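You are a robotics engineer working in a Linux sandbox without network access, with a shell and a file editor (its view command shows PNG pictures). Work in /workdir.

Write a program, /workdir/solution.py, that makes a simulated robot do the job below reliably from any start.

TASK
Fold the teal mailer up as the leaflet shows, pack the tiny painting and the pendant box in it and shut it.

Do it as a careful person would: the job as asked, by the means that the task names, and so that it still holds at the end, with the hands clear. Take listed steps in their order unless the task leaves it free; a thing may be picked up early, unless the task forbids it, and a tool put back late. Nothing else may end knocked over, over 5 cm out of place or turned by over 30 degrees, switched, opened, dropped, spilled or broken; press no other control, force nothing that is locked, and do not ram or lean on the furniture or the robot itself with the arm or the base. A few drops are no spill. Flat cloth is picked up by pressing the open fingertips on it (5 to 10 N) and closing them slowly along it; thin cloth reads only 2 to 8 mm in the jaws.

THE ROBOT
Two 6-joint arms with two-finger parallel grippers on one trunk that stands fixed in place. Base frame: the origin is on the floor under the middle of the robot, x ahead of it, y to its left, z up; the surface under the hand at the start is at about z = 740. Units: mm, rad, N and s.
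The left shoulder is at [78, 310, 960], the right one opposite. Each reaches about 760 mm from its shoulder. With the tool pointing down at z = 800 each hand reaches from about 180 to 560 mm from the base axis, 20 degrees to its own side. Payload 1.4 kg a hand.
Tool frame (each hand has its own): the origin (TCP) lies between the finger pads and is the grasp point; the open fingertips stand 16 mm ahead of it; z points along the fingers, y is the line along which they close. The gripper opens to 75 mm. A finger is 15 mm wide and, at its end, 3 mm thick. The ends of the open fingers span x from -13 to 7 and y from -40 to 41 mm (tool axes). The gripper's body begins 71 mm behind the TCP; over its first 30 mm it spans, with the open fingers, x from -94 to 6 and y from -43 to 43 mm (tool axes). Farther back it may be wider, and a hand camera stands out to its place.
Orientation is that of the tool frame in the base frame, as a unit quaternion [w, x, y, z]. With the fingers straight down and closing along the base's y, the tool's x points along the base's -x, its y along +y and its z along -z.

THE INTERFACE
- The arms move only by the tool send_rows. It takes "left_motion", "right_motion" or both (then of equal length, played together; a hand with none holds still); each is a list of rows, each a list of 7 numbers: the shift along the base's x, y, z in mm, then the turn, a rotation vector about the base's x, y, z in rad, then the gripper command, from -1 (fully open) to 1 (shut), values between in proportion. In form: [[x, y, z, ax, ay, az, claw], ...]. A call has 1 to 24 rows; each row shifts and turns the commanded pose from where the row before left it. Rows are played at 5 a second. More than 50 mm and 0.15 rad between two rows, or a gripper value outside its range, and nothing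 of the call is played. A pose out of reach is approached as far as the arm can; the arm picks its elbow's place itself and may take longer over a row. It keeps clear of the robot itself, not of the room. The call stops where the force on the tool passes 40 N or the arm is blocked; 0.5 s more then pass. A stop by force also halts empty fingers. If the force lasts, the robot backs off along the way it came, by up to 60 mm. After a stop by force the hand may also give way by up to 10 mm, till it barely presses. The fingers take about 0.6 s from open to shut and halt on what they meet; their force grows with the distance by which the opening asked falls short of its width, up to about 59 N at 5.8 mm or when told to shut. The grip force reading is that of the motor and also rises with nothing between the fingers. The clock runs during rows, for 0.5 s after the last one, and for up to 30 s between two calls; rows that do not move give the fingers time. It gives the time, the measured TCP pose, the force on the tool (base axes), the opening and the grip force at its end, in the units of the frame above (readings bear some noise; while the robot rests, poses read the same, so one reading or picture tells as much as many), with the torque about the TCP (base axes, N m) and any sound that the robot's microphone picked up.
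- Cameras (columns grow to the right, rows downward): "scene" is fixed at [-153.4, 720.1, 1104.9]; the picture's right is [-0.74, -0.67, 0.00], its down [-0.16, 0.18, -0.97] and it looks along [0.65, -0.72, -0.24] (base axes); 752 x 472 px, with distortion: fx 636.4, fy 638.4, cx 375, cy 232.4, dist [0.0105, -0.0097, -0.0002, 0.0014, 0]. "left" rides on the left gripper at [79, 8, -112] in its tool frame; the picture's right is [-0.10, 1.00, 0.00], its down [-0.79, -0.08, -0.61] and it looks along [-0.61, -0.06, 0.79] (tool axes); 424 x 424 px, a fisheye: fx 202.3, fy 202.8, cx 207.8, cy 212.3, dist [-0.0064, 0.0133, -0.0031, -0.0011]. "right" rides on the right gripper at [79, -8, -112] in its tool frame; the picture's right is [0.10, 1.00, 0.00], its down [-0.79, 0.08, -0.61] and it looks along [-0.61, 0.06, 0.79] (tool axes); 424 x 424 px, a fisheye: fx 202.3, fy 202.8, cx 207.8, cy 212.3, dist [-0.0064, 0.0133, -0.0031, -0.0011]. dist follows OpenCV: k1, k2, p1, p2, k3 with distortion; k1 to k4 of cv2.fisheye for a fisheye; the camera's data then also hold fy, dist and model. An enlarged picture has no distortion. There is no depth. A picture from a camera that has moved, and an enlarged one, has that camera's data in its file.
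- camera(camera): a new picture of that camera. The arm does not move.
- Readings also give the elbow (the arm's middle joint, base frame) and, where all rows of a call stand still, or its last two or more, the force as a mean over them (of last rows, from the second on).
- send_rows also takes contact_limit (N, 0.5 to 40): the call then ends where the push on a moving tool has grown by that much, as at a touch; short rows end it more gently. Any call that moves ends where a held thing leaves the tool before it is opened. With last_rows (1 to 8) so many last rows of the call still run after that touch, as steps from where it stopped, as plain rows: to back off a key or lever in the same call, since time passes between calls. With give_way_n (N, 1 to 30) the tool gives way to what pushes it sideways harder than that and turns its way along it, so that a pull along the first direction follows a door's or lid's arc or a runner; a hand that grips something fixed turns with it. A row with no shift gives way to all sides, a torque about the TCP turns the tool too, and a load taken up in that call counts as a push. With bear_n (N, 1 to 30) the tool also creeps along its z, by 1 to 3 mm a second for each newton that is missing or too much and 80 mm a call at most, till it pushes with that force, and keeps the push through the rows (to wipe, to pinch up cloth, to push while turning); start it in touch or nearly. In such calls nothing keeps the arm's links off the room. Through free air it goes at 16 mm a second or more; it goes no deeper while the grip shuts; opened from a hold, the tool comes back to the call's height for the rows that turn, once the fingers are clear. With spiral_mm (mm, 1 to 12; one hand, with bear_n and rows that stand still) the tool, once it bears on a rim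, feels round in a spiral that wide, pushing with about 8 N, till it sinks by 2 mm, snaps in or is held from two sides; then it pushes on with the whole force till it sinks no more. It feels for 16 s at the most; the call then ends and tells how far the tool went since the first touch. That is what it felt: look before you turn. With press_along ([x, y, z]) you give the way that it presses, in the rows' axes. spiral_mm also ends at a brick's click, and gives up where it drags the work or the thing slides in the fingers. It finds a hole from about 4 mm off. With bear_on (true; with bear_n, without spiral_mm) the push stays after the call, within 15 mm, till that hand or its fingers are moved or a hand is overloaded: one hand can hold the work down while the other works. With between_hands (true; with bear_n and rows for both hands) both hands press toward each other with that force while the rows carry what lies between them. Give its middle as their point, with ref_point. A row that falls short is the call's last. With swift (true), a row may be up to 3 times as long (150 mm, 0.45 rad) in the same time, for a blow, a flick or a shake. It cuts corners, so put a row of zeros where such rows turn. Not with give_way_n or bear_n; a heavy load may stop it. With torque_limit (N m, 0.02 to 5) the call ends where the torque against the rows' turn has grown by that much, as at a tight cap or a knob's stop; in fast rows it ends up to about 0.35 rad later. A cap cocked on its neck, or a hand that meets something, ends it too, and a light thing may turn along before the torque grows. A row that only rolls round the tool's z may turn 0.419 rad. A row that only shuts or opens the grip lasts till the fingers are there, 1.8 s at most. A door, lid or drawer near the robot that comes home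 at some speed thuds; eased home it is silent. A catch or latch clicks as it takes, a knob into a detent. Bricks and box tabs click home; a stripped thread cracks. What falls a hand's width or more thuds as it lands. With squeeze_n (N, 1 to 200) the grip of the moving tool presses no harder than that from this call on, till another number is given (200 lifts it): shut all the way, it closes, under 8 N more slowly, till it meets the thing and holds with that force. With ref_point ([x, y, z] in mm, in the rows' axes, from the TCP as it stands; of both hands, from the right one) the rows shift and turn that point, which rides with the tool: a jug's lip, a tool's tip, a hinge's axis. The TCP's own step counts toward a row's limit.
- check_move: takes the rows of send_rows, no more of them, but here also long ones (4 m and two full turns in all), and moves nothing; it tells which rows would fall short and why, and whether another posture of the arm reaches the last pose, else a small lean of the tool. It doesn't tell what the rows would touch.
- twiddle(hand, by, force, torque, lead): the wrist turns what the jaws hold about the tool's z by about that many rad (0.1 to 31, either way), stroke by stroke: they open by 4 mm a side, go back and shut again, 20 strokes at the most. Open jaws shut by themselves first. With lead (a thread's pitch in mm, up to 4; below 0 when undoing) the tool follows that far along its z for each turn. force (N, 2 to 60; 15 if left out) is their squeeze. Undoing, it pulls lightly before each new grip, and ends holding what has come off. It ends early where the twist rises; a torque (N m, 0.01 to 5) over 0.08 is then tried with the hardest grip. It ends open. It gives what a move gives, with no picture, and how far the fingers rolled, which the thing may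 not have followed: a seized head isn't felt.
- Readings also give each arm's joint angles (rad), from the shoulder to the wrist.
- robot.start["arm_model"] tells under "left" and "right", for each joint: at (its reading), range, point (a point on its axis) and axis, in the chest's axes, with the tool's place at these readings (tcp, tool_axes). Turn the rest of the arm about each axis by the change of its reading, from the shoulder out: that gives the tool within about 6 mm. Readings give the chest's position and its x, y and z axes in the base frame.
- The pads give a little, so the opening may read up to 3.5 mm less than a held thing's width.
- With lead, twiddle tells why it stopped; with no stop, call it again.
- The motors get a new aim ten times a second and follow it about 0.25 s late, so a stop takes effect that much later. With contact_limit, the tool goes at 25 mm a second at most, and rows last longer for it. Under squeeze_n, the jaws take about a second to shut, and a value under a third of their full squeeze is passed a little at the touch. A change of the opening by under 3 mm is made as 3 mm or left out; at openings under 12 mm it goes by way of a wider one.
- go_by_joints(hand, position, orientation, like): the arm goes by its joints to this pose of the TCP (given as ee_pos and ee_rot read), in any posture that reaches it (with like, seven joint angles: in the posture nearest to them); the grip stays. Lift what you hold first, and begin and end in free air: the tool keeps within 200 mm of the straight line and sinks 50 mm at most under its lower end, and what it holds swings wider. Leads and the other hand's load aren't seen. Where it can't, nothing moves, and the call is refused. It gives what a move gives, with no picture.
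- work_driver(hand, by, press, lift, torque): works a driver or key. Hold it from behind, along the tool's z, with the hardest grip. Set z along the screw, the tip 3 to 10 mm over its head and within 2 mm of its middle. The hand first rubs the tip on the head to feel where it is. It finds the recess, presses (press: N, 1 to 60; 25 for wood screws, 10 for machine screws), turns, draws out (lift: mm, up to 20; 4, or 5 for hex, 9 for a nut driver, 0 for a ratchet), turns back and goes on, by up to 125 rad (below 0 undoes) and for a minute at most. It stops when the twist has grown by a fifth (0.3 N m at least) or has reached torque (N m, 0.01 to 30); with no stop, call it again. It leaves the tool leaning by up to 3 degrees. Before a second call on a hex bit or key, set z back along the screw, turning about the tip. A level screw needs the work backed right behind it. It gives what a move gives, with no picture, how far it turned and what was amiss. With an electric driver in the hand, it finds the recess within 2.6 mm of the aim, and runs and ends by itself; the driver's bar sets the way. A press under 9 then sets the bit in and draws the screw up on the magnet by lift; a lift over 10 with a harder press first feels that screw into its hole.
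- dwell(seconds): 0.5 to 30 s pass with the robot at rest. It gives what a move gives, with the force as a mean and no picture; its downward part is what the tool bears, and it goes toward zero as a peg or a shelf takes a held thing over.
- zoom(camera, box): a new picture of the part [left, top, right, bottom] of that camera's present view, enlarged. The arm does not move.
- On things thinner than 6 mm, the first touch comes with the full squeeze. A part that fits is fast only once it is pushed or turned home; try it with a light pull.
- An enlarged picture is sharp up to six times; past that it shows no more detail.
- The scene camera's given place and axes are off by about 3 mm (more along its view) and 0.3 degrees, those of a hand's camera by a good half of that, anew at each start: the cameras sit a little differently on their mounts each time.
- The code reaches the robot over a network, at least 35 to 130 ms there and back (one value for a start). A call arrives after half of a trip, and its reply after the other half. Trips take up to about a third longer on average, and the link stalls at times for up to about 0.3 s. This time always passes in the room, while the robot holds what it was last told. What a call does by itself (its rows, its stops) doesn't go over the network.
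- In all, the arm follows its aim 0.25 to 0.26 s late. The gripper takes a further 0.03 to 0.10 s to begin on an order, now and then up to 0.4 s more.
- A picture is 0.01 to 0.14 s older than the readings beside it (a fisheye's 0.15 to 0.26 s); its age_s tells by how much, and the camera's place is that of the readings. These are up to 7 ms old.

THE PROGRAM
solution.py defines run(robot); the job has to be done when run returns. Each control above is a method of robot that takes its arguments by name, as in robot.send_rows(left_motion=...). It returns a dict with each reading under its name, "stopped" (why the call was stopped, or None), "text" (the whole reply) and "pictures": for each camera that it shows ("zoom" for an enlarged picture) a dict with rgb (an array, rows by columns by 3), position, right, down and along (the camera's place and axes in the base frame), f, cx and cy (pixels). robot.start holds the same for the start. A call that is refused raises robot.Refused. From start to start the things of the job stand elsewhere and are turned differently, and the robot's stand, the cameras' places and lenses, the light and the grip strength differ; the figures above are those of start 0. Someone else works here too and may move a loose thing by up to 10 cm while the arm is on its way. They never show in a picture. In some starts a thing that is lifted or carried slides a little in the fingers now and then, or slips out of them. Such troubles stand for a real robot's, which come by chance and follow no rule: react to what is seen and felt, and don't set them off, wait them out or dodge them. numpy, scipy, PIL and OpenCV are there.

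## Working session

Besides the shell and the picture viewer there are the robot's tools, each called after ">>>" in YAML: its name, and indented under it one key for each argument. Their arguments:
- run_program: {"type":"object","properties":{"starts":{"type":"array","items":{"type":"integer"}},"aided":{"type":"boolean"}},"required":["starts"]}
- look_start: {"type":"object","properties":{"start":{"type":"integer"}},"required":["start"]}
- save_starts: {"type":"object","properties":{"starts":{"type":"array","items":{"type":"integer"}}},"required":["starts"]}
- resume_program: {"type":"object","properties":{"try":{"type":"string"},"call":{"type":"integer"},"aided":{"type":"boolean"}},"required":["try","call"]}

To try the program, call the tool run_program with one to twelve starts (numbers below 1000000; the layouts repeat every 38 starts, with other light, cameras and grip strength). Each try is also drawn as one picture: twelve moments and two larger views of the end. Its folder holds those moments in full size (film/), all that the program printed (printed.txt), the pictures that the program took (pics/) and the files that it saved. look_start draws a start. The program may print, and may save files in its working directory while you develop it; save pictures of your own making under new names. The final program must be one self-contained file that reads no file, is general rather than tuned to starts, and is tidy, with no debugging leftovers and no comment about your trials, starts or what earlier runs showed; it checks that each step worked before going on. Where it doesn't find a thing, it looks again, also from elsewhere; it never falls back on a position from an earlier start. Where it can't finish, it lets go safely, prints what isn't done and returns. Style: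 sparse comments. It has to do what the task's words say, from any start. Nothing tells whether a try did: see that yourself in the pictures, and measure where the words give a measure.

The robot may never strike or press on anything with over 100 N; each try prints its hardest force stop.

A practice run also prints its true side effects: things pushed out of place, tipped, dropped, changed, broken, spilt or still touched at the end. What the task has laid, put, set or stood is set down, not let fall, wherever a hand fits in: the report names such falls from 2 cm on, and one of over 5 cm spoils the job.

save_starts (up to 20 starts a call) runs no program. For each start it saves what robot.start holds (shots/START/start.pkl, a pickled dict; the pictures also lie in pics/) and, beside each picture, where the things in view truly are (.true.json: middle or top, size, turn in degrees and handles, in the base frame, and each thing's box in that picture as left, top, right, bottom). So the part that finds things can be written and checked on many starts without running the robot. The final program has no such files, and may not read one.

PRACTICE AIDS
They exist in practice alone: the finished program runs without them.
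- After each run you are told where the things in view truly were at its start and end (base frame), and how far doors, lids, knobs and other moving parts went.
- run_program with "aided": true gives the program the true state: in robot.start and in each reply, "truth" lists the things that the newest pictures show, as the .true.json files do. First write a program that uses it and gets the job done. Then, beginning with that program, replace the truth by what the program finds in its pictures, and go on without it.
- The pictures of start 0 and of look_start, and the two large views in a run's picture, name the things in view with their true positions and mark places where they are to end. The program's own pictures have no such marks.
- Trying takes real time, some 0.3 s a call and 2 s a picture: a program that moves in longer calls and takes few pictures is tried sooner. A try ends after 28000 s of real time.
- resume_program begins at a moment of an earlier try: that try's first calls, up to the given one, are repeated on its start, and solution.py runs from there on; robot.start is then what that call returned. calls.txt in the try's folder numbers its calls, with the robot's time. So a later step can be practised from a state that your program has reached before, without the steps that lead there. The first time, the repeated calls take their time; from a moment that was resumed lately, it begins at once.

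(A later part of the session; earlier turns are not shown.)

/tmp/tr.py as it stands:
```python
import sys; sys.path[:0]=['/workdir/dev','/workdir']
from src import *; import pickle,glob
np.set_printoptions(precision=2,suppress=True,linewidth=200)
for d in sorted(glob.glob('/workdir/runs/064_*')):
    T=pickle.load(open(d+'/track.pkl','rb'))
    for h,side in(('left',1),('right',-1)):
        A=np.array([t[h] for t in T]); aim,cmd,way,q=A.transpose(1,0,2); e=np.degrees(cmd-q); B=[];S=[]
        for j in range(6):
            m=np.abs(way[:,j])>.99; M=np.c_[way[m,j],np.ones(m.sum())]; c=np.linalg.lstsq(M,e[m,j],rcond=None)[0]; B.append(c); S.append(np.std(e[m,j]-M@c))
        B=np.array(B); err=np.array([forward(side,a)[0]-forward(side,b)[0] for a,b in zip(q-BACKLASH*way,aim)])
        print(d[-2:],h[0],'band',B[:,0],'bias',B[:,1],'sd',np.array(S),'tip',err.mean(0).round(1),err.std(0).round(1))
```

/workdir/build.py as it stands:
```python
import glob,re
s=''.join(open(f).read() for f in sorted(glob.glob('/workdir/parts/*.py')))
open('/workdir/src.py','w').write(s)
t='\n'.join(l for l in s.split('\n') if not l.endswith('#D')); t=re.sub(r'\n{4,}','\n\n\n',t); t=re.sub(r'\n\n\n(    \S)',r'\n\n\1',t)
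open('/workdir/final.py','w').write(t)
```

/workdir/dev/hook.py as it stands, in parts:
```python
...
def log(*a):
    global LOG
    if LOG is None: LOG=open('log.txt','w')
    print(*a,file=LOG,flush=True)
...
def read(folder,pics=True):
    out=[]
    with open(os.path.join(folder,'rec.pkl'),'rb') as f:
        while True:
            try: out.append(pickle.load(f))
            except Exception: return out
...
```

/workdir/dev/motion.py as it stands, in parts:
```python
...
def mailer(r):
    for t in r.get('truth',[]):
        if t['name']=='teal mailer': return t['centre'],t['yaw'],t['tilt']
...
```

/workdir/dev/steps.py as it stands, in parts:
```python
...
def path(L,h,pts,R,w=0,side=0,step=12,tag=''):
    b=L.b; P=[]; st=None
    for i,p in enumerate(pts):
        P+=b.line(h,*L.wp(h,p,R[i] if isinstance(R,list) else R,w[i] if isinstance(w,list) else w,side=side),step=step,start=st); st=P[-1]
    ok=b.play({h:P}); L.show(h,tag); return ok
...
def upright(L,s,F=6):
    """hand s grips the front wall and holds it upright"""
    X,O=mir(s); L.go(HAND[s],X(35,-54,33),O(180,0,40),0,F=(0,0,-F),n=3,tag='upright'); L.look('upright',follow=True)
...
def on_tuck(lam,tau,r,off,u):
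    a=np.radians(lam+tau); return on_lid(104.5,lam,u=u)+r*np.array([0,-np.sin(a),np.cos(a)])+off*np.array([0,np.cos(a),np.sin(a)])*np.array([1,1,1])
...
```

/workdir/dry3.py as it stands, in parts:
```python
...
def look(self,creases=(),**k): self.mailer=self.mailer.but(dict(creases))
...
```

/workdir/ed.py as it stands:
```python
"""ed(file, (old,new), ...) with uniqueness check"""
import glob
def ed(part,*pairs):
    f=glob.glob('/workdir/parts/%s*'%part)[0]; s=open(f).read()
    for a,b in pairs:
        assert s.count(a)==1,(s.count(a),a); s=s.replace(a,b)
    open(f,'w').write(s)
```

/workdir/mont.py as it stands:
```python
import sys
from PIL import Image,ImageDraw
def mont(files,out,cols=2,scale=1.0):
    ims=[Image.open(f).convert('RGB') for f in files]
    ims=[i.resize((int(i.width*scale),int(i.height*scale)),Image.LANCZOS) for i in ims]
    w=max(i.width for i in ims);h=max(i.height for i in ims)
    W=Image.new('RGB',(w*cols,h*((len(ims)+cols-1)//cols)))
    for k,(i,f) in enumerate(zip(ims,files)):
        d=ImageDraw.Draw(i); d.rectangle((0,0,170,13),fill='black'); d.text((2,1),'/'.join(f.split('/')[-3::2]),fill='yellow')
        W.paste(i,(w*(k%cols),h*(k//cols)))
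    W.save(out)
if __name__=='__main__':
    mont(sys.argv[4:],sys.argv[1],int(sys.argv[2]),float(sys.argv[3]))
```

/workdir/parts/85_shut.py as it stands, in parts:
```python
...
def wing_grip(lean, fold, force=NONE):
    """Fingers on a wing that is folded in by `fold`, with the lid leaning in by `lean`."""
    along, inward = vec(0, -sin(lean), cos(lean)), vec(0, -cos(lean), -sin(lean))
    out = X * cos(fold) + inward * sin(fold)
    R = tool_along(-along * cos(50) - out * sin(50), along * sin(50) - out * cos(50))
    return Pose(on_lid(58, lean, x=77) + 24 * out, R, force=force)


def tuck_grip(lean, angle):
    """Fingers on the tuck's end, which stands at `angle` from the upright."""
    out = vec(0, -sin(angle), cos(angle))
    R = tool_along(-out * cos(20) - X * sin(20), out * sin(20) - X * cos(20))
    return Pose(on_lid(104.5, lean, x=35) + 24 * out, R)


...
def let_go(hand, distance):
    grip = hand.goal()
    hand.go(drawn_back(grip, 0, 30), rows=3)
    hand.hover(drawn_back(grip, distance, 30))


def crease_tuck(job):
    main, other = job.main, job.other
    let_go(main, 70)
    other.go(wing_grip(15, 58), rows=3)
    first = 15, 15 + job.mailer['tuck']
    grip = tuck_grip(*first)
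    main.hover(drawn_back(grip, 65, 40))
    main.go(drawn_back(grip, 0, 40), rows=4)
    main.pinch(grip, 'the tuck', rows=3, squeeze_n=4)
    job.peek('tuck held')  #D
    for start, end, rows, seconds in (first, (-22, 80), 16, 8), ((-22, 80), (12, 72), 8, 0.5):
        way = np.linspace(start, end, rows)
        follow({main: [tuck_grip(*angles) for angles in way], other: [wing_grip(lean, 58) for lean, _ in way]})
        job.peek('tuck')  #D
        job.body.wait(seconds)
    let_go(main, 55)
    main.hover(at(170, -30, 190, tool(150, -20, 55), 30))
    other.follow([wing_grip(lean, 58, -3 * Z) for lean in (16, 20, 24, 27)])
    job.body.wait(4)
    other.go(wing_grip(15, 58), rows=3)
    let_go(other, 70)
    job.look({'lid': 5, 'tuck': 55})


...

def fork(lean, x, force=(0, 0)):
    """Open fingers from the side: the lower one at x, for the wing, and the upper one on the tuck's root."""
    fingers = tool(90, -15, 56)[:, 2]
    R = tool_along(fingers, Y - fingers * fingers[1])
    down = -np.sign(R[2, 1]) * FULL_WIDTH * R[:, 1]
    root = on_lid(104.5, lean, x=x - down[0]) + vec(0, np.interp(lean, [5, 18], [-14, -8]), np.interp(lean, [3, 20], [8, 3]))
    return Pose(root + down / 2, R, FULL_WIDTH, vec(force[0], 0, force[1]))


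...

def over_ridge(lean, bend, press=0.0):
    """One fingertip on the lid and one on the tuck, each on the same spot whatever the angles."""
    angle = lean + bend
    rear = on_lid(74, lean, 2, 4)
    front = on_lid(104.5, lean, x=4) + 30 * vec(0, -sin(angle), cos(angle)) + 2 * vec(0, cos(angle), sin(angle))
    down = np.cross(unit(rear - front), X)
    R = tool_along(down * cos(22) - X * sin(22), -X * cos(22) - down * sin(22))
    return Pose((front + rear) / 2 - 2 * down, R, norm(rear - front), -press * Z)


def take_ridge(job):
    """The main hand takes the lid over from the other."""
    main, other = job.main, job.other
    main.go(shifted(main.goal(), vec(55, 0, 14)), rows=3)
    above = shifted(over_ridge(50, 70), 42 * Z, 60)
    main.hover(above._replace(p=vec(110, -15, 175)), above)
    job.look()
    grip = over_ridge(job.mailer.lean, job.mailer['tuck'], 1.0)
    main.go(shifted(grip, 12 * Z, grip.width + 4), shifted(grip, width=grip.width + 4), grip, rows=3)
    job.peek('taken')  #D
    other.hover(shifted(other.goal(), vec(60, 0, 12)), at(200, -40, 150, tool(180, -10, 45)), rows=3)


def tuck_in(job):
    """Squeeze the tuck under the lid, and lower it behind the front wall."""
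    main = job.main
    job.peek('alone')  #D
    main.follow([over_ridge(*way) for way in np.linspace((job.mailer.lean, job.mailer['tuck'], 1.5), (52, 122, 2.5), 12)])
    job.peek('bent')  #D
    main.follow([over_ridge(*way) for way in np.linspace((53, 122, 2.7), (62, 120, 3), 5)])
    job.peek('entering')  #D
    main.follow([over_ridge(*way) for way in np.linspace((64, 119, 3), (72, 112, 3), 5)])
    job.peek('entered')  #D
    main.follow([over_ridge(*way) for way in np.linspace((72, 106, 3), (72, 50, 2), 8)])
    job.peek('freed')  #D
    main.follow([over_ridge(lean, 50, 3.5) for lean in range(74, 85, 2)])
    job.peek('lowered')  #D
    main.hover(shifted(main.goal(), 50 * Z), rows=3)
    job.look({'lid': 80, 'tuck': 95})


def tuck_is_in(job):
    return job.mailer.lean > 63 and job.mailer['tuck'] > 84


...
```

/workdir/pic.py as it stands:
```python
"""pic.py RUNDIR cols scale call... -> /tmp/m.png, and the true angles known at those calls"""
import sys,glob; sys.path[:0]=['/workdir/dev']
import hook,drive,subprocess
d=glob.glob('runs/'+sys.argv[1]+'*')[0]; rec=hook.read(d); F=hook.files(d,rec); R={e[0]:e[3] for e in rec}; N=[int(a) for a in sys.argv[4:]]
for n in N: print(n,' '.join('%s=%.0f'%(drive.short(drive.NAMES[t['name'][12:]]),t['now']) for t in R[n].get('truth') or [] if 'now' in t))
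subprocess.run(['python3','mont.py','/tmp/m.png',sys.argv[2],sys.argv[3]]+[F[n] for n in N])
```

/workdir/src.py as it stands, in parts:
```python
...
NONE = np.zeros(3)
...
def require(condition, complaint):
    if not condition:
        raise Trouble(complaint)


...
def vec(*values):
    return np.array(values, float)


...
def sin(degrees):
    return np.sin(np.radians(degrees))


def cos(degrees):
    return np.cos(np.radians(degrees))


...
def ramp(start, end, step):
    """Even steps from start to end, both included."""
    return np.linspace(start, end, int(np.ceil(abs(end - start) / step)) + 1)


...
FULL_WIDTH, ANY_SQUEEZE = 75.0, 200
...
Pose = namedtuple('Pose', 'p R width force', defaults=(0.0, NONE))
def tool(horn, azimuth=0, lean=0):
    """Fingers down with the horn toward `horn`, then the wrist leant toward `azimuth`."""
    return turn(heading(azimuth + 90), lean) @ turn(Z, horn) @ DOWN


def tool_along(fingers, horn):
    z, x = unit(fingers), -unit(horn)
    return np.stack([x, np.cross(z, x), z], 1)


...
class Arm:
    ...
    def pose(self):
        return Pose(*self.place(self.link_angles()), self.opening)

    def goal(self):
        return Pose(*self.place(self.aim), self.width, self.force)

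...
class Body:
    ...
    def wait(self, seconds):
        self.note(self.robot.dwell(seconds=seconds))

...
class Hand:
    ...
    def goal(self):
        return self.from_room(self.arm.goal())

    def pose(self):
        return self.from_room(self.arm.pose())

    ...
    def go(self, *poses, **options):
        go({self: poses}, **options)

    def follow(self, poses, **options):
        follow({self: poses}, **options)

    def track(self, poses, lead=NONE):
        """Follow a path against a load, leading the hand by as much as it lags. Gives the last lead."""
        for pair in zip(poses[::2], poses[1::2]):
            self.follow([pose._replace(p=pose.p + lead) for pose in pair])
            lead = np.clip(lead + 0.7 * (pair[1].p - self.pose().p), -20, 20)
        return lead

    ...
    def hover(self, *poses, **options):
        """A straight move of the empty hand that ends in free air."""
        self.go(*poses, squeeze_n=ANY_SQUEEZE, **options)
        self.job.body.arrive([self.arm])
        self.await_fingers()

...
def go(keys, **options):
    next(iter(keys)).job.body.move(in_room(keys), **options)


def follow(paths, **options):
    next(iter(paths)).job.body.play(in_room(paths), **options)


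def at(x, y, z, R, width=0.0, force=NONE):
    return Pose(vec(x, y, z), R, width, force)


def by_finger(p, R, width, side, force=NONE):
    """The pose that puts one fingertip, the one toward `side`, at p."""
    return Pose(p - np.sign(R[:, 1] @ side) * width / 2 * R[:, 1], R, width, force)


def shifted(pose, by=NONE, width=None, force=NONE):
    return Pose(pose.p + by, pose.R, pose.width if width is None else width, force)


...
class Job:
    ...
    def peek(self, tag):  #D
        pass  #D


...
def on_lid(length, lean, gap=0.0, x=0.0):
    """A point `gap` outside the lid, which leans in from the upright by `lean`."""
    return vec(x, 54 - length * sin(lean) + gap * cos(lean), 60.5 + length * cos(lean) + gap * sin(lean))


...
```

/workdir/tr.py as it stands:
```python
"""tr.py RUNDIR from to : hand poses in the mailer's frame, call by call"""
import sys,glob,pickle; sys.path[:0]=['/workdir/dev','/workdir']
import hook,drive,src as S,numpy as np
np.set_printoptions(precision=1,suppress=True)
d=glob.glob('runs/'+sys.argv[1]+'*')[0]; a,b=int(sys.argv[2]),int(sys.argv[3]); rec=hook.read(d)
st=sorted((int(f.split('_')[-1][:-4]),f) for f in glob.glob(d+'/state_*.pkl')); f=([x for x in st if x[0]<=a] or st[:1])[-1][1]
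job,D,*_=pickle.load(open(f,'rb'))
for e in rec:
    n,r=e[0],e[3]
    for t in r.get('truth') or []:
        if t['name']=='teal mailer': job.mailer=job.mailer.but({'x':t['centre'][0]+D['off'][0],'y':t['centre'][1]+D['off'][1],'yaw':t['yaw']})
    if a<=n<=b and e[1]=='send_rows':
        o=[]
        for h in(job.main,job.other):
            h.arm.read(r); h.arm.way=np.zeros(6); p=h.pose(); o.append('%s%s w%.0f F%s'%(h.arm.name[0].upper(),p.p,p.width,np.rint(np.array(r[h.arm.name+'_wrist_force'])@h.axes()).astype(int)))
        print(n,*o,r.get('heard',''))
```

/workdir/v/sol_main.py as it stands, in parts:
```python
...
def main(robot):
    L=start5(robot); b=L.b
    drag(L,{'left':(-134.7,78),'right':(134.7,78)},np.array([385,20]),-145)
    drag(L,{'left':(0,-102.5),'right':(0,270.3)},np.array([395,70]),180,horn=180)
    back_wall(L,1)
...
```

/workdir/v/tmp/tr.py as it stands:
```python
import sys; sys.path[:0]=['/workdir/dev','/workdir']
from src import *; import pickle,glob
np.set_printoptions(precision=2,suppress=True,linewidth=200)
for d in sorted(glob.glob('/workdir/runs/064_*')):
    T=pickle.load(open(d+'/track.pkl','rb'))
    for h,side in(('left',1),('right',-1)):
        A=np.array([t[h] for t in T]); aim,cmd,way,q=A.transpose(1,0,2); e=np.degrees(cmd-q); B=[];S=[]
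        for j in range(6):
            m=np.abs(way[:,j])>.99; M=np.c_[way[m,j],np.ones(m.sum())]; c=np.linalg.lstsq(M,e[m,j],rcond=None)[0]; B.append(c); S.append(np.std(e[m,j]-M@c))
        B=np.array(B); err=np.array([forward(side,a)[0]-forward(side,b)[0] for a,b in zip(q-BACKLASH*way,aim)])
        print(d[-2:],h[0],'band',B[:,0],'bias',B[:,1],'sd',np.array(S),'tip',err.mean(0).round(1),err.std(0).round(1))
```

View /tmp/m.png

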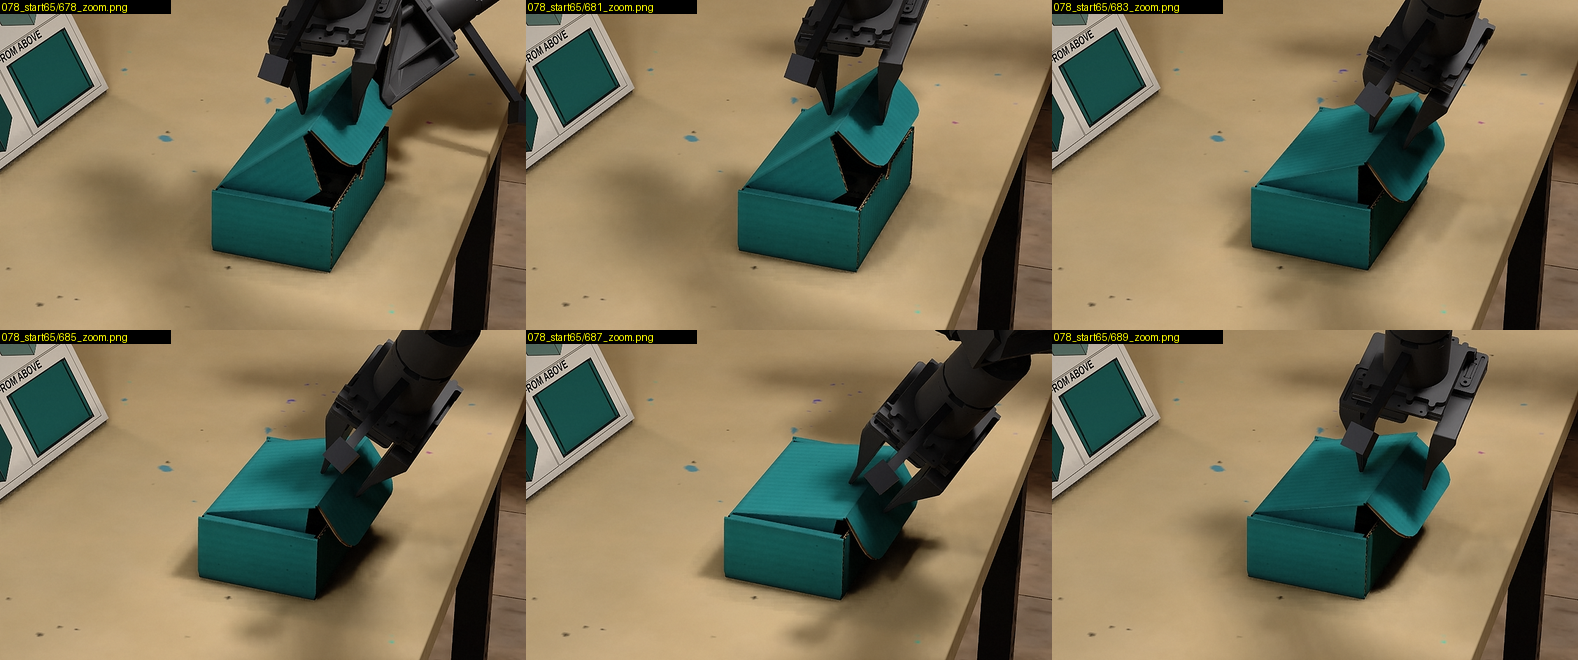

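```bash
cd /workdir && cat > endv.py <<'E'
"""endv.py RUNPREFIXES : last known true angles of lid and tuck, and the tuck's greatest"""
import sys,glob; sys.path[:0]=['/workdir/dev']
import hook
for d in sorted(sum((glob.glob('runs/%s*'%p) for p in sys.argv[1].split(',')),[])):
    rec=hook.read(d); L={}; M={}
    for e in rec:
        for t in e[3].get('truth') or []:
            if 'now' in t: k=t['name'][12:]; L[k]=t['now']; M[k]=max(M.get(k,0),t['now'])
    print(d[5:],'lid',L.get('lid'),'back',L.get('back wall'),'tuck',L.get('tuck flap'),'max',M.get('tuck flap'),M.get('lid'),open(d+'/log.txt').read().splitlines()[-1][:30])
E
python3 endv.py 074,075,077; python3 sm.py 075,077 'shut_lid:(bent|entered)' d,lid,tuck | cut -c1-250; python3 tr.py 078_start65 600 640
```

```text
074_start45 lid 91.5 back 91.1 tuck 88.1 max 117.5 91.5 END 543 t=836
075_start50 lid 16.0 back 10.6 tuck -1.4 max 6.6 37.2 STOPPED 346
075_start51 lid 91.5 back 91.1 tuck 88.1 max 114.5 91.5 END 556 t=824
075_start52 lid 91.5 back 91.1 tuck 88.1 max 116.8 91.5 END 550 t=830
075_start53 lid 91.5 back 91.1 tuck 88.1 max 112.7 91.5 END 596 t=896
075_start54 lid 91.5 back 91.1 tuck 88.0 max 105.6 91.5 END 578 t=829
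075_start55 lid 11.7 back 82.7 tuck -1.3 max 6.5 33.2 STOPPED 325
077_start56 lid 91.5 back 91.1 tuck 88.1 max 121.1 91.5 END 665 t=928
077_start57 lid 29.8 back 90.9 tuck 95.7 max 131.1 42.4 STOPPED 675
077_start58 lid 91.5 back 91.1 tuck 88.1 max 117.7 91.5 END 627 t=935
077_start59 lid 91.5 back 91.1 tuck 88.1 max 118.3 91.5 END 718 t=970
077_start60 lid 91.5 back 91.0 tuck 88.1 max 116.6 91.5 END 744 t=1020
077_start61 lid 91.5 back 91.1 tuck 88.1 max 130.0 91.5 END 789 t=1077
077_start62 lid -0.0 back -0.0 tuck -0.0 max 0 0 STOPPED 128
077_start63 lid 91.5 back 91.1 tuck 88.1 max 120.3 91.5 END 709 t=989
077_start64 lid 13.5 back 72.3 tuck -1.2 max 6.5 30.2 STOPPED 240
077_start65 lid 60.2 back 90.2 tuck 60.3 max 107.3 80.9 STOPPED 754
075_50 
075_51 514(4 -2 -3/44/96) 524(7 -5 -6/53/113) 532(-1 -0 -0/70/110)
075_52 508(-1 -1 -0/45/103) 518(1 -1 3/49/114) 526(-1 -3 1/68/111)
075_53 553(-1 -1 0/46/101) 564(4 -1 3/51/113) 572(1 -3 0/66/109)
075_54 536(10 -1 5/49/92) 546(11 2 6/61/105) 554(20 1 1/75/100)
075_55 
077_56 618(-1 0 1/48/101) 628(1 -1 -1/48/120) 636(-0 2 1/68/104)
077_57 594(-1 -1 -0/36/105) 604(-3 -0 0/26/131) 612(-10 -5 -6/26/126)
077_58 580(-1 -1 -0/45/103) 590(2 -1 -1/49/117) 598(-0 2 1/67/104)
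077_59 671(-2 -0 -1/47/104) 681(3 -0 -3/50/116) 689(-1 2 -0/70/105)
077_60 606(-1 -2 1/47/102) 616(2 -2 3/50/116) 624(0 -4 -0/60/104) 683(-0 -3 -0/52/106) 693(-1 -3 0/52/106) 701(-1 -3 -0/68/106)
077_61 588(-1 -0 0/39/104) 598(1 -0 -1/31/130) 606(-6 3 3/31/124) 665(-2 -0 -0/35/112) 675(-1 0 0/26/126) 683(-9 3 5/26/126) 742(-1 0 0/46/111) 752(-2 -0 0/49/111) 760(-0 0 -0/66/107)
077_62 
077_63 659(-2 -3 0/50/101) 670(1 -1 1/50/119) 678(-3 -5 -1/69/104)
077_64 
077_65 638(-0 -0 0/41/100) 648(9 -2 -7/61/90) 656(6 -1 -2/81/78) 715(5 -0 -2/63/92) 725(13 -4 -5/67/76) 733(9 -5 -7/81/76)Traceback (most recent call last):
  File "/workdir/tr.py", line 6, in <module>
    st=sorted((int(f.split('_')[-1][:-4]),f) for f in glob.glob(d+'/state_*.pkl')); f=([x for x in st if x[0]<=a] or st[:1])[-1][1]
                                                                                      ~~~~~~~~~~~~~~~~~~~~~~~~~~~~~~~~~~~~~~^^^^
IndexError: list index out of range
```

```bash
cd /workdir
python3 - <<'E'
s=open('parts/85_shut.py').read()
a=s.index('def fork('); b=s.index('def over_ridge')
new='''def fork(lean, x, inward=0.0, down=0.0):
    """Open fingers from the side: the lower one at x, for the wing, and the upper one over the tuck's crease."""
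    fingers = tool(90, -15, 56)[:, 2]
    R, width = tool_along(fingers, Y - fingers * fingers[1]), np.interp(lean, [20, 52], [FULL_WIDTH, 55])
    apart = -np.sign(R[2, 1]) * width * R[:, 1]
    upper = on_lid(104.5, lean, x=x - apart[0]) + vec(0, np.interp(lean, [5, 18, 40], [-12, -5, 3]), 3)
    return Pose(upper + apart / 2, R, width, vec(-inward, 0, -down))


def lower_lid(job):
    """Lead the lid down by the tuck's crease while both wings are pushed inside the walls."""
    hands, lean = (job.main, job.other), job.mailer.lean
    first = max(lean, 18)
    go({hand: [shifted(fork(lean, 150), 24 * Z)] for hand in hands}, squeeze_n=ANY_SQUEEZE)
    go({hand: [shifted(fork(lean, 104), 22 * Z)] for hand in hands}, step=12)
    for path in ([fork(a, 104, 0, 2) for a in np.linspace(lean, first, 7)],
                 [fork(first, x, inward, 2) for x, inward in np.linspace((100, 0.3), (75, 2), 7)],
                 [fork(a, 75, 2, np.interp(a, [18, 45], [2, 1.4])) for a in ramp(first, 50, 3)],
                 [fork(50, x, 0, 1) for x in (80, 86, 92, 97)]):
        follow({hand: path for hand in hands})
        job.peek('forks')  #D
    job.look({'lid': 47, ('wing', 1): 88, ('wing', -1): 88})
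    require(job.mailer.lean > 36, 'the wings did not go in')
    if job.mailer.lean < 46:
        missing = on_lid(104.5, 50) - on_lid(104.5, job.mailer.lean)
        go({hand: [hand.goal()._replace(p=hand.goal().p + missing)] for hand in hands}, rows=4)
        job.look()


'''
s=s[:a]+new+s[b:]
a=s.index("    for start, end, rows, seconds in (first, (-22, 80)"); b=s.index("    main.hover(at(170, -30, 190")
s=s[:a]+'''    way = np.linspace(first, (-22, 80), 16)
    follow({main: [tuck_grip(*angles) for angles in way], other: [wing_grip(lean, 58) for lean, _ in way]})
    job.peek('tuck')  #D
    R = main.goal().R
    for start, end, seconds in ((-22, 80, 2), (-15, 123, 5), 10), ((-15, 123, 3), (-5, 70, 0), 0.5):
        way = np.linspace(start, end, 10)
        follow({main: [by_finger(on_tuck(lean, angle, 32, 35), R, 26, Z, -force * Z) for lean, angle, force in way],
                other: [wing_grip(lean, 58) for lean, *_ in way]}, squeeze_n=ANY_SQUEEZE)
        job.peek('tuck')  #D
        job.body.wait(seconds)
    let_go(main, 45)
'''+s[b:]
s=s.replace('''def tuck_grip(lean, angle):
    """Fingers on the tuck's end, which stands at `angle` from the upright."""
    out = vec(0, -sin(angle), cos(angle))
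    R = tool_along(-out * cos(20) - X * sin(20), out * sin(20) - X * cos(20))
    return Pose(on_lid(104.5, lean, x=35) + 24 * out, R)
''','''def on_tuck(lean, angle, length, x, gap=2.0):
    """A point `gap` outside the tuck, which stands at `angle` from the upright."""
    return on_lid(104.5, lean, x=x) + length * vec(0, -sin(angle), cos(angle)) + gap * vec(0, cos(angle), sin(angle))


def tuck_grip(lean, angle):
    out = vec(0, -sin(angle), cos(angle))
    return Pose(on_tuck(lean, angle, 24, 35, 0), tool_along(-out * cos(20) - X * sin(20), out * sin(20) - X * cos(20)))
''')
s=s.replace('''    angle = lean + bend
    rear = on_lid(74, lean, 2, 4)
    front = on_lid(104.5, lean, x=4) + 30 * vec(0, -sin(angle), cos(angle)) + 2 * vec(0, cos(angle), sin(angle))
''','''    rear, front = on_lid(74, lean, 2, 4), on_tuck(lean, lean + bend, 30, 4)
''')
s=s.replace("job.look({'lid': 5, 'tuck': 55})","job.look({'lid': 5, 'tuck': 76})")
a=s.index("    main.follow([over_ridge(*way) for way in np.linspace((job.mailer.lean"); b=s.index("    main.hover(shifted(main.goal(), 50 * Z), rows=3)")
s=s[:a]+'''    main.follow([over_ridge(*way) for way in np.linspace((job.mailer.lean, job.mailer['tuck'], 0.8), (51, 122, 1), 12)])
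    job.peek('bent')  #D
    main.follow([over_ridge(*way) for way in np.linspace((53, 122, 1.3), (62, 120, 1.5), 5)])
    job.peek('entering')  #D
    main.follow([over_ridge(*way) for way in np.linspace((64, 119, 1.5), (72, 112, 1.6), 5)])
    job.peek('entered')  #D
    main.follow([over_ridge(*way) for way in np.linspace((72, 106, 1.6), (72, 50, 1.6), 8)])
    job.peek('freed')  #D
    main.follow([over_ridge(lean, 50, 2.5) for lean in range(74, 85, 2)])
    job.peek('lowered')  #D
'''+s[b:]
s=s.replace("grip = over_ridge(job.mailer.lean, job.mailer['tuck'], 1.0)","grip = over_ridge(job.mailer.lean, job.mailer['tuck'], 0.8)").replace("above = shifted(over_ridge(50, 70), 42 * Z, 60)","above = shifted(over_ridge(50, 80), 42 * Z, 55)")
open('parts/85_shut.py','w').write(s)
E
python3 build.py && python3 dry3.py "[(395,0,290,760)]" | tail -3; grep -n "== crease_tuck" runs/077*/log.txt | cut -c1-60; sed -n '/== crease_tuck/,/== shut_lid/p' runs/077_start65/log.txt | cut -c1-170
```

```text
  crease_wings       reach 0.37 plat 112 table 103 xmax 570 gap 54 rows 75
  crease_tuck        reach 0.23 plat 51 table 30 xmax 556 gap 30 rows 97
  shut_lid           reach 0.42 plat 95 table 80 xmax 547 gap 64 rows 174
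runs/077_start56/log.txt:105:548 == crease_tuck t=781
runs/077_start57/log.txt:98:524 == crease_tuck t=781
runs/077_start58/log.txt:96:510 == crease_tuck t=781
runs/077_start59/log.txt:111:601 == crease_tuck t=823
runs/077_start60/log.txt:101:536 == crease_tuck t=784
runs/077_start61/log.txt:96:518 == crease_tuck t=776
runs/077_start63/log.txt:110:589 == crease_tuck t=840
runs/077_start65/log.txt:104:568 == crease_tuck t=824
568 == crease_tuck t=824
577   peek tuck held d[-2 0 -0] t1 lid=12 w-=58 front=90 | L[ 34  20 182] e[-1 -1 -3] w3 R[ 90  18 108] e[ 0 -2 -3] w3
579   peek tuck d[-4 -2 1] t8 tuck=96 w+=59 lid=-10 | L[ 34  71 166] e[-1  2  5] w3 R[ 90  54 116] e[ 1 -3 -5] w3
582   peek tuck d[-5 -2 -0] t0 tuck=59 w+=57 lid=12 | L[ 33   9 170] e[-2  0  0] w3 R[ 91  17 107] e[ 1 -5 -6] w3
598   look [427, -1, -93] t0 tuck=56 w+=60 lid=3 | err 0.1 1.2 0.0 
599 == shut_lid t=877
```

```bash
cd /workdir && python3 - <<'E'
from ed import ed
ed('85',("((-22, 80, 2), (-15, 123, 5), 10), ((-15, 123, 3), (-5, 70, 0), 0.5)","((-22, 80, 2), (-10, 128, 5), 10), ((-10, 128, 3), (0, 75, 0), 0.5)"))
E
python3 build.py && python3 dry3.py "[(395,0,290,760)]" | tail -2
```

```text
  crease_tuck        reach 0.21 plat 45 table 30 xmax 556 gap 30 rows 97
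  shut_lid           reach 0.42 plat 95 table 80 xmax 547 gap 64 rows 174
```

>>> resume_program:
  try: "077_start65"
  call: 568
  aided: true

```text
start 65: the program ran to its end; ended at 938 s after 81 calls; force stops 0; side effects: none; picture: runs/079_start65/film.png
truly, at the start (base frame, mm): teal mailer middle [550.0, 79.0, 741.0], turned 47.0 degrees; tiny painting middle [580.0, 404.0, 748.0], turned -61.0 degrees; teal mailer inside top [547.0, 82.0, 743.0], turned 47.0 degrees; pendant box middle [597.0, -239.0, 749.0], turned 179.0 degrees; teal mailer tuck flap middle [371.0, 245.0, 741.0], turned to -0.0 degrees (shut 90.0, open 0.0); teal mailer right lid wing middle [495.0, 264.0, 741.0], turned to 0.0 degrees (shut 90.0, open 0.0); teal mailer lid middle [429.0, 192.0, 741.0], turned to -0.0 degrees (shut 90.0, open 0.0)
truly, at the end (base frame, mm): teal mailer middle [460.0, 1.0, 741.0], turned -86.0 degrees; tiny painting middle [457.0, 34.0, 751.0], turned 3.0 degrees; pendant box middle [459.0, -33.0, 752.0], turned -174.0 degrees; teal mailer tuck flap middle [400.0, -3.0, 845.0], turned to 55.7 degrees (shut 90.0, open 0.0); teal mailer lid middle [468.0, 1.0, 828.0], turned to 56.9 degrees (shut 90.0, open 0.0); teal mailer front wall middle [405.0, -3.0, 771.0], turned to 89.5 degrees (shut 90.0, open 0.0); teal mailer left lid wing middle [451.0, 78.0, 810.0], turned to 88.1 degrees (shut 90.0, open 0.0); teal mailer left wall top middle [454.0, 86.0, 800.0], turned to 94.2 degrees (shut 90.0, open 0.0); teal mailer right lid wing middle [461.0, -77.0, 810.0], turned to 88.1 degrees (shut 90.0, open 0.0); teal mailer right wall top middle [465.0, -84.0, 800.0], turned to 94.2 degrees (shut 90.0, open 0.0);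 teal mailer left inner wall middle [454.0, 82.0, 771.0], turned to 85.0 degrees (shut 90.0, open 0.0); teal mailer left outer wall middle [454.0, 89.0, 771.0], turned to 89.5 degrees (shut 90.0, open 0.0); teal mailer right inner wall middle [465.0, -81.0, 771.0], turned to 85.1 degrees (shut 90.0, open 0.0); teal mailer back wall middle [513.0, 4.0, 771.0], turned to 91.3 degrees (shut 90.0, open 0.0); teal mailer right outer wall middle [465.0, -88.0, 771.0], turned to 89.5 degrees (shut 90.0, open 0.0); leaflet middle [831.0, -8.0, 873.0], turned -100.0 degrees
truly, parts that move: teal mailer tuck flap turns from 90 (shut) to 0 (open) degrees: -0 at the start, -2 to 97.8 on the way, 55.7 at the end; teal mailer right lid wing turns from 90 (shut) to 0 (open) degrees: 0 at the start, 0 to 102.7 on the way, 88.1 at the end; teal mailer lid turns from 90 (shut) to 0 (open) degrees: -0 at the start, -13.2 to 84.5 on the way, 56.9 at the end; teal mailer left lid wing turns from 90 (shut) to 0 (open) degrees: 0 at the start, -0.2 to 100.8 on the way, 88.1 at the end; teal mailer back wall turns from 90 (shut) to 0 (open) degrees: -0 at the start, -0 to 137.4 on the way, 91.3 at the end; teal mailer right back ear turns from 90 (shut) to 0 (open) degrees: 0 at the start, -5.4 to 137.6 on the way, 89.5 at the end; teal mailer left back ear turns from 90 (shut) to 0 (open) degrees: 0 at the start, -5.4 to 140.5 on the way, 89.5 at the end; teal mailer left inner wall turns from 90 (shut) to 0 (open) degrees: 0 at the start, 0 to 105.8 on the way, 85 at the end
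```

```bash
cd /workdir; cat runs/079_start65/log.txt | cut -c1-200; python3 pic.py 079_start65 3 0.7 $(grep -E "peek (tuck d|taken|bent|entered)" runs/079_start65/log.txt | cut -d' ' -f1) >/dev/null
```

```text
resumed /workdir/runs/077_start65/state_568.key.npy 0.0
568 == crease_tuck t=824
577   peek tuck held d[-3 1 -0] t1 lid=12 w-=58 | L[ 34  21 182] e[-1 -1 -3] w3 R[ 89  17 108] e[-1 -2 -3] w3
579   peek tuck d[-4 -2 1] t8 tuck=96 w+=58 lid=-10 | L[ 33  71 166] e[-2  1  4] w3 R[ 90  54 117] e[ 1 -3 -5] w3
581   peek tuck d[-11 0 -1] t11 w+=56 lid=3 | L[ 31  46 151] e[-4  2 19] w27 R[ 92  38 113] e[ 2 -6 -8] w2
584   peek tuck d[-8 -2 3] t0 tuck=70 w+=59 | L[ 31  21 167] e[-4 -1  4] w26 R[ 91  27 111] e[ 2 -7 -8] w2
600   look [431, -2, -90] t0 tuck=57 w-=54 t-=95 t+=95 front=90 i+=85 | err 0.3 0.3 -0.2 
601 == shut_lid t=883
605   peek forks d[-0 -0 0] t0 tuck=85 lid=11 w-=56 i-=85 | L[ 81  16 132] e[-1  0  0] w75 R[ 82  17 132] e[-1  0  0] w75
607   peek forks d[8 -0 0] t0 tuck=78 w+=96 lid=18 w-=96 | L[ 53  14 130] e[-1 -3 -2] w75 R[ 53  14 130] e[-1 -2 -2] w75
609   peek forks d[16 -0 0] t0 tuck=63 w+=100 lid=46 | L[ 54 -27 106] e[-4 -4 -1] w57 R[ 55 -27 105] e[-4 -3 -3] w57
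611   peek forks d[19 -1 0] t0 w+=88 lid=43 w-=88 | L[ 80 -26 108] e[-1 -3  0] w58 R[ 79 -24 107] e[-2 -1 -1] w57
615   look [450, -3, -90] t0  | err 0.7 0.9 0.5 
620   look [450, -3, -90] t0 lid=47 | err 0.1 0.7 0.4 
627   look [450, -2, -90] t0 tuck=64 back=91 | err 0.6 0.9 0.2 
629   peek taken d[-1 -1 -0] t0 tuck=68 | L[  7 -25 116] e[ 3  0 -3] w55 R[ 80 -51  99] e[-2  0 -1] w57
632   peek alone d[-1 -1 -0] t0  | L[  7 -25 116] e[ 3 -1 -3] w55 R[200 -40 149] e[ 0  0 -1] w0
634   peek bent d[17 -4 -0] t0 tuck=75 lid=60 | L[  4 -25 103] e[ 0 -6 -1] w32 R[201 -40 149] e[ 1  0 -1] w0
636   peek entering d[17 -4 -0] t0 tuck=72 lid=70 | L[  5 -32  86] e[ 1 -6 -4] w35 R[201 -40 149] e[ 1  0 -1] w0
638   peek entered d[17 -4 -0] t0 tuck=70 lid=76 | L[  4 -36  73] e[ 0 -4 -2] w38 R[201 -40 149] e[ 1  0 -1] w0
640   peek freed d[18 -4 -0] t0 tuck=57 lid=71 | L[  4 -36  85] e[0 8 1] w55 R[201 -40 149] e[ 1  0 -1] w0
642   peek lowered d[9 0 3] t0 lid=84 | L[  6 -50  62] e[ 2 -3 -1] w55 R[201 -40 149] e[ 1  0 -1] w0
648   look [461, -1, -86] t0 lid=57 | err 0.6 -0.0 -0.4 
TROUBLE the tuck missed the inside of the front wall shut_lid:2021 require:23
649   peek trouble d[-1 0 0] t0  | L[  6 -55 117] e[-1  2  4] w55 R[198 -63 149] e[ 1 -1 -1] w0
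STOPPED 649
```

View /tmp/m.png

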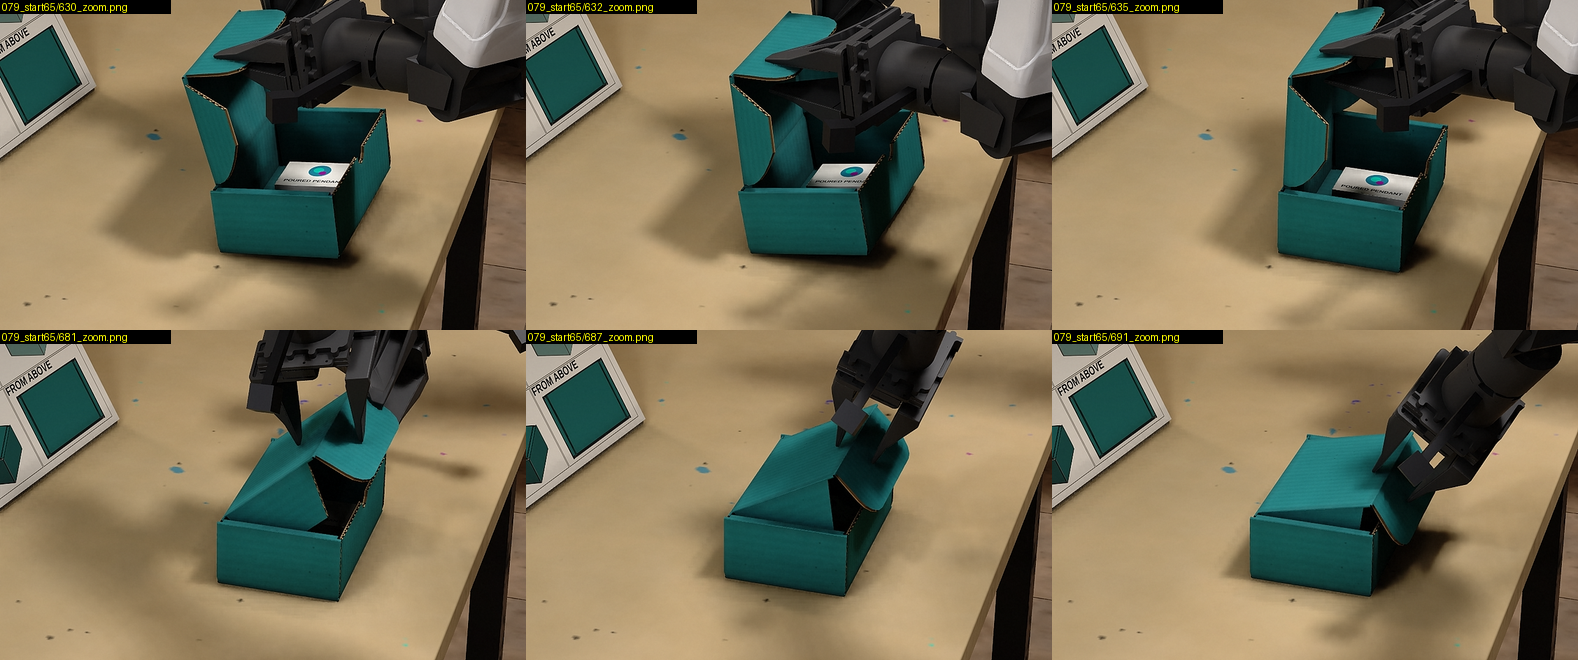

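```bash
cd /workdir && python3 - <<'E'
import sys; sys.path[:0]=['/workdir/dev']
import hook
rec=hook.read('runs/079_start65')
for e in rec:
    if 576<=e[0]<=584 and e[1] in('send_rows','dwell'):
        r=e[3]; print(e[0],e[1],r['left_wrist_force'],r['left_moment'],r['left_gripper_width'],r['left_grasp_force'],'|',r['right_wrist_force'],r['right_moment'],r['stopped'],r['left_joint angles'])
        if e[0]==580: print(r['text'][:600])
E
python3 pic.py 079_start65 1 1.6 581
```

```text
576 send_rows [0.1, 0.4, 1.5] [0.04, 0.04, -0.1] 2.7 8.8 | [0.1, -0.9, 1.6] [0.04, 0.11, 0.02] None [0.623, 0.489, 0.0, 1.403, 0.853, 1.424, -0.993]
578 send_rows [1.2, -0.1, 1.5] [-0.07, 0.18, 0.0] 3.0 7.1 | [-3.4, 0.7, -1.4] [-0.12, -0.25, 0.02] None [0.768, 0.588, 0.0, 2.34, -1.199, 1.958, -1.412]
580 send_rows [0.9, -0.6, 7.9] [0.04, -0.1, -0.01] 26.7 3.1 | [2.7, 2.5, -1.3] [-0.27, 0.12, 0.08] None [0.826, 0.677, 0.0, 2.414, -1.422, 2.018, -1.41]
581 w+=56 tuck=96 lid=3 w-=58 t+=90 be+=90 o+=90 i+=90 t-=92 fe+=90 i-=88 o-=90Traceback (most recent call last):
  File "<stdin>", line 7, in <module>
KeyError: 'text'
```

View /tmp/m.png

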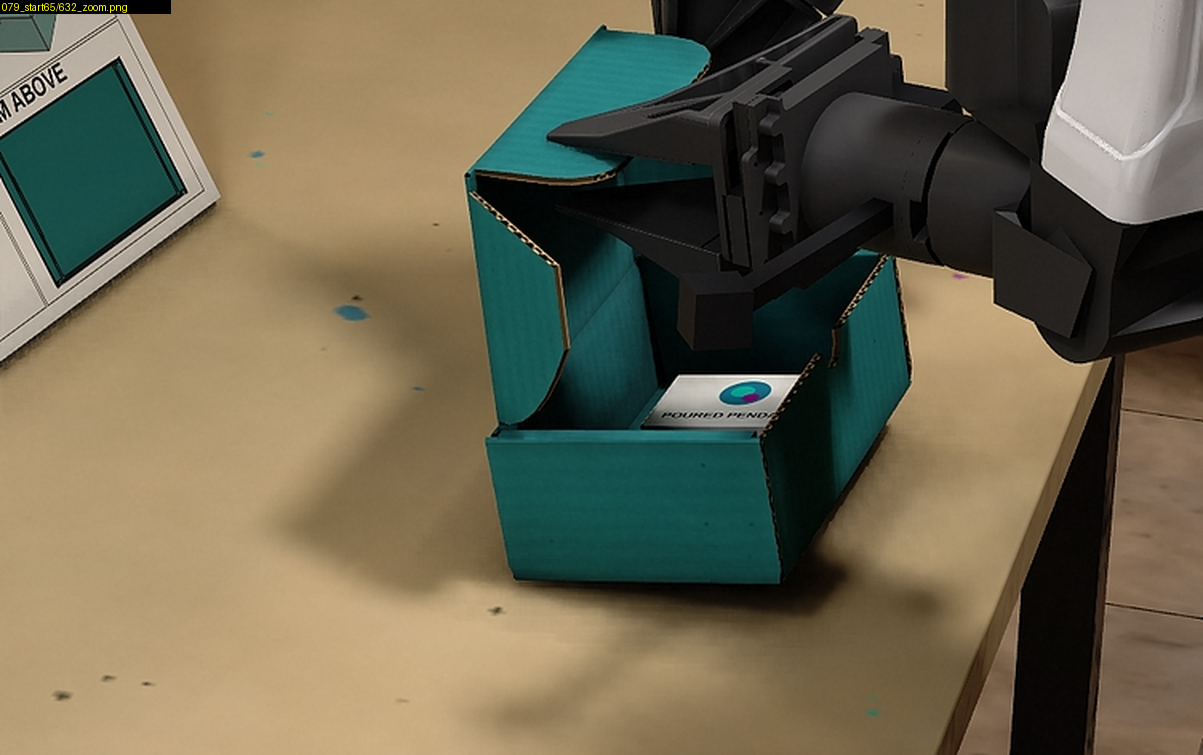

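```bash
cd /workdir
python3 - <<'E'
s=open('parts/85_shut.py').read()
a=s.index("    way = np.linspace(first, (-22, 80), 16)"); b=s.index("    main.hover(at(170, -30, 190")
s=s[:a]+'''    for start, end, rows, seconds in (first, (-22, 84), 16, 10), ((-22, 84), (12, 74), 8, 0.5):
        way = np.linspace(start, end, rows)
        follow({main: [tuck_grip(*angles) for angles in way], other: [wing_grip(lean, 58) for lean, _ in way]})
        job.peek('tuck')  #D
        job.body.wait(seconds)
    let_go(main, 55)
'''+s[b:]
s=s.replace("job.look({'lid': 5, 'tuck': 76})","job.look({'lid': 5, 'tuck': 57})")
s=s.replace("vec(0, np.interp(lean, [5, 18, 40], [-12, -5, 3]), 3)","vec(0, np.interp(lean, [5, 18, 45], [-14, -9, 3]), np.interp(lean, [3, 20], [8, 3]))")
a=s.index('def over_ridge'); b=s.index('def tuck_is_in')
s=s[:a]+'''def over_ridge(lean, bend, tilt=0, push=0.0, press=0.0):
    """Fingers astride the crease between lid and tuck: the front one on the tuck, the other just off the lid."""
    across, outside = vec(0, cos(tilt), sin(tilt)), vec(0, cos(lean), sin(lean))
    front, down = on_tuck(lean, lean + bend, 30, -12), np.cross(across, X)
    width = min(FULL_WIDTH, (on_lid(0, lean, 4) - front) @ outside / (across @ outside))
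    R = tool_along(down * cos(22) - X * sin(22), -X * cos(22) - down * sin(22))
    return Pose(front + width / 2 * across - 2 * down, R, width, vec(0, push, -press))


def take_ridge(job):
    """The main hand takes the lid over, and the other steadies the mailer."""
    main, other, R = job.main, job.other, tool(90, -10, 55)
    main.go(shifted(main.goal(), vec(55, 0, 14)), rows=3)
    above = shifted(over_ridge(50, 70), vec(10, 0, 42))
    main.hover(above._replace(p=vec(110, -15, 175)), above)
    job.look()
    main.go(over_ridge(job.mailer.lean, job.mailer['tuck'], press=0.8), rows=5)
    job.peek('taken')  #D
    other.hover(shifted(other.goal(), vec(60, 0, 12)), rows=3)
    job.look()
    other.hover(at(125, -10, 85, R))
    other.go(at(85, -10, 72, R), at(85, -10, 64, R, force=-15 * Z), rows=4)
    job.look()


def tuck_in(job):
    """Push the tuck under the lid, and lower it behind the front wall."""
    main, other = job.main, job.other
    way = np.linspace((job.mailer.lean, job.mailer['tuck'] + 4, 0, 0.8, 1.5), (50, 118, 5, 3.5, 1.5), 12)
    lead = main.track([over_ridge(*step) for step in way], sideways=False)
    job.peek('bent')  #D
    job.look({'tuck': 115})
    for first, last in ((51, 119, 7, 3.5, 2), (61, 119, 17, 3.5, 2)), ((63, 118, 19, 3.5, 2), (72, 114, 28, 3.5, 2)):
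        lead = main.track([over_ridge(*step) for step in np.linspace(first, last, 6)], lead, sideways=False)
        job.peek('entered')  #D
    main.follow([over_ridge(*step) for step in np.linspace((72, 108, 26, 2, 2), (72, 50, 12, 0, 1.5), 8)])
    job.peek('freed')  #D
    main.follow([over_ridge(lean, 50, lean - 60, 0, 3) for lean in range(74, 87, 2)])
    job.peek('lowered')  #D
    main.hover(shifted(main.goal(), 50 * Z), rows=3)
    other.go(shifted(other.goal(), 2 * Z), rows=3)
    other.hover(shifted(other.goal(), vec(65, 0, 35)))
    job.look({'lid': 82, 'tuck': 95})


'''+s[b:]
open('parts/85_shut.py','w').write(s)
from ed import ed
ed('50',('''    def track(self, poses, lead=NONE):''','''    def track(self, poses, lead=NONE, sideways=True):'''),("lead = np.clip(lead + 0.7 * (pair[1].p - self.pose().p), -20, 20)","lead = np.clip(lead + 0.7 * (pair[1].p - self.pose().p) * (sideways, 1, 1), -20, 20)"))
E
python3 build.py && python3 dry3.py "[(395,0,290,760)]" | tail -2
```

```text
  crease_tuck        reach 0.17 plat 68 table 30 xmax 556 gap 29 rows 85
  shut_lid           reach 0.42 plat 96 table 17 xmax 546 gap 49 rows 172
```

>>> resume_program:
  try: "077_start65"
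  call: 568
  aided: true

```text
start 65: the program ran to its end; ended at 949 s after 105 calls; force stops 0; side effects: post box lid is still touched; post box flap is still touched; picture: runs/080_start65/film.png
truly, at the start (base frame, mm): teal mailer middle [550.0, 79.0, 741.0], turned 47.0 degrees; tiny painting middle [580.0, 404.0, 748.0], turned -61.0 degrees; teal mailer inside top [547.0, 82.0, 743.0], turned 47.0 degrees; pendant box middle [597.0, -239.0, 749.0], turned 179.0 degrees; teal mailer tuck flap middle [371.0, 245.0, 741.0], turned to -0.0 degrees (shut 90.0, open 0.0); teal mailer right lid wing middle [495.0, 264.0, 741.0], turned to 0.0 degrees (shut 90.0, open 0.0); teal mailer lid middle [429.0, 192.0, 741.0], turned to -0.0 degrees (shut 90.0, open 0.0)
truly, at the end (base frame, mm): teal mailer middle [442.0, -1.0, 741.0], turned -91.0 degrees; tiny painting middle [443.0, 33.0, 751.0], turned -2.0 degrees; pendant box middle [435.0, -32.0, 752.0], turned 178.0 degrees; teal mailer tuck flap middle [396.0, 0.0, 853.0], turned to 81.7 degrees (shut 90.0, open 0.0); teal mailer lid middle [455.0, -1.0, 835.0], turned to 47.4 degrees (shut 90.0, open 0.0); teal mailer right lid wing middle [439.0, -78.0, 819.0], turned to 87.8 degrees (shut 90.0, open 0.0); teal mailer right wall top middle [440.0, -86.0, 800.0], turned to 91.0 degrees (shut 90.0, open 0.0); teal mailer front wall middle [388.0, 1.0, 771.0], turned to 90.7 degrees (shut 90.0, open 0.0); teal mailer left lid wing middle [442.0, 77.0, 819.0], turned to 87.8 degrees (shut 90.0, open 0.0); teal mailer right outer wall middle [440.0, -89.0, 771.0], turned to 89.5 degrees (shut 90.0, open 0.0); teal mailer right inner wall middle [440.0, -82.0, 771.0],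 turned to 88.3 degrees (shut 90.0, open 0.0); teal mailer left wall top middle [444.0, 85.0, 800.0], turned to 91.6 degrees (shut 90.0, open 0.0); teal mailer left front ear middle [414.0, 85.0, 769.0], turned to 89.5 degrees (shut 90.0, open 0.0); teal mailer left inner wall middle [444.0, 81.0, 771.0], turned to 87.7 degrees (shut 90.0, open 0.0); teal mailer back wall middle [495.0, -2.0, 771.0], turned to 91.3 degrees (shut 90.0, open 0.0); teal mailer left outer wall middle [444.0, 88.0, 771.0], turned to 89.5 degrees (shut 90.0, open 0.0)
truly, parts that move: teal mailer tuck flap turns from 90 (shut) to 0 (open) degrees: -0 at the start, -1 to 126.7 on the way, 81.7 at the end; teal mailer right lid wing turns from 90 (shut) to 0 (open) degrees: 0 at the start, 0 to 103.3 on the way, 87.8 at the end; teal mailer lid turns from 90 (shut) to 0 (open) degrees: -0 at the start, -11.1 to 60.4 on the way, 47.4 at the end; teal mailer left lid wing turns from 90 (shut) to 0 (open) degrees: 59.3 at the start, 57.5 to 96.3 on the way, 87.8 at the end; teal mailer right wall top turns from 90 (shut) to 0 (open) degrees: 89.5 at the start, 89.5 to 91.3 on the way, 91 at the end; teal mailer left wall top turns from 90 (shut) to 0 (open) degrees: 91.6 at the start, 91.6 to 91.6 on the way, 91.6 at the end; teal mailer right outer wall turns from 90 (shut) to 0 (open) degrees: 89.5 at the start, 89.5 to 90.1 on the way, 89.5 at the end; teal mailer right inner wall turns from 90 (shut) to 0 (open) degrees: 89.8 at the start, 88.3 to 89.8 on the way, 88.3 at the end
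```

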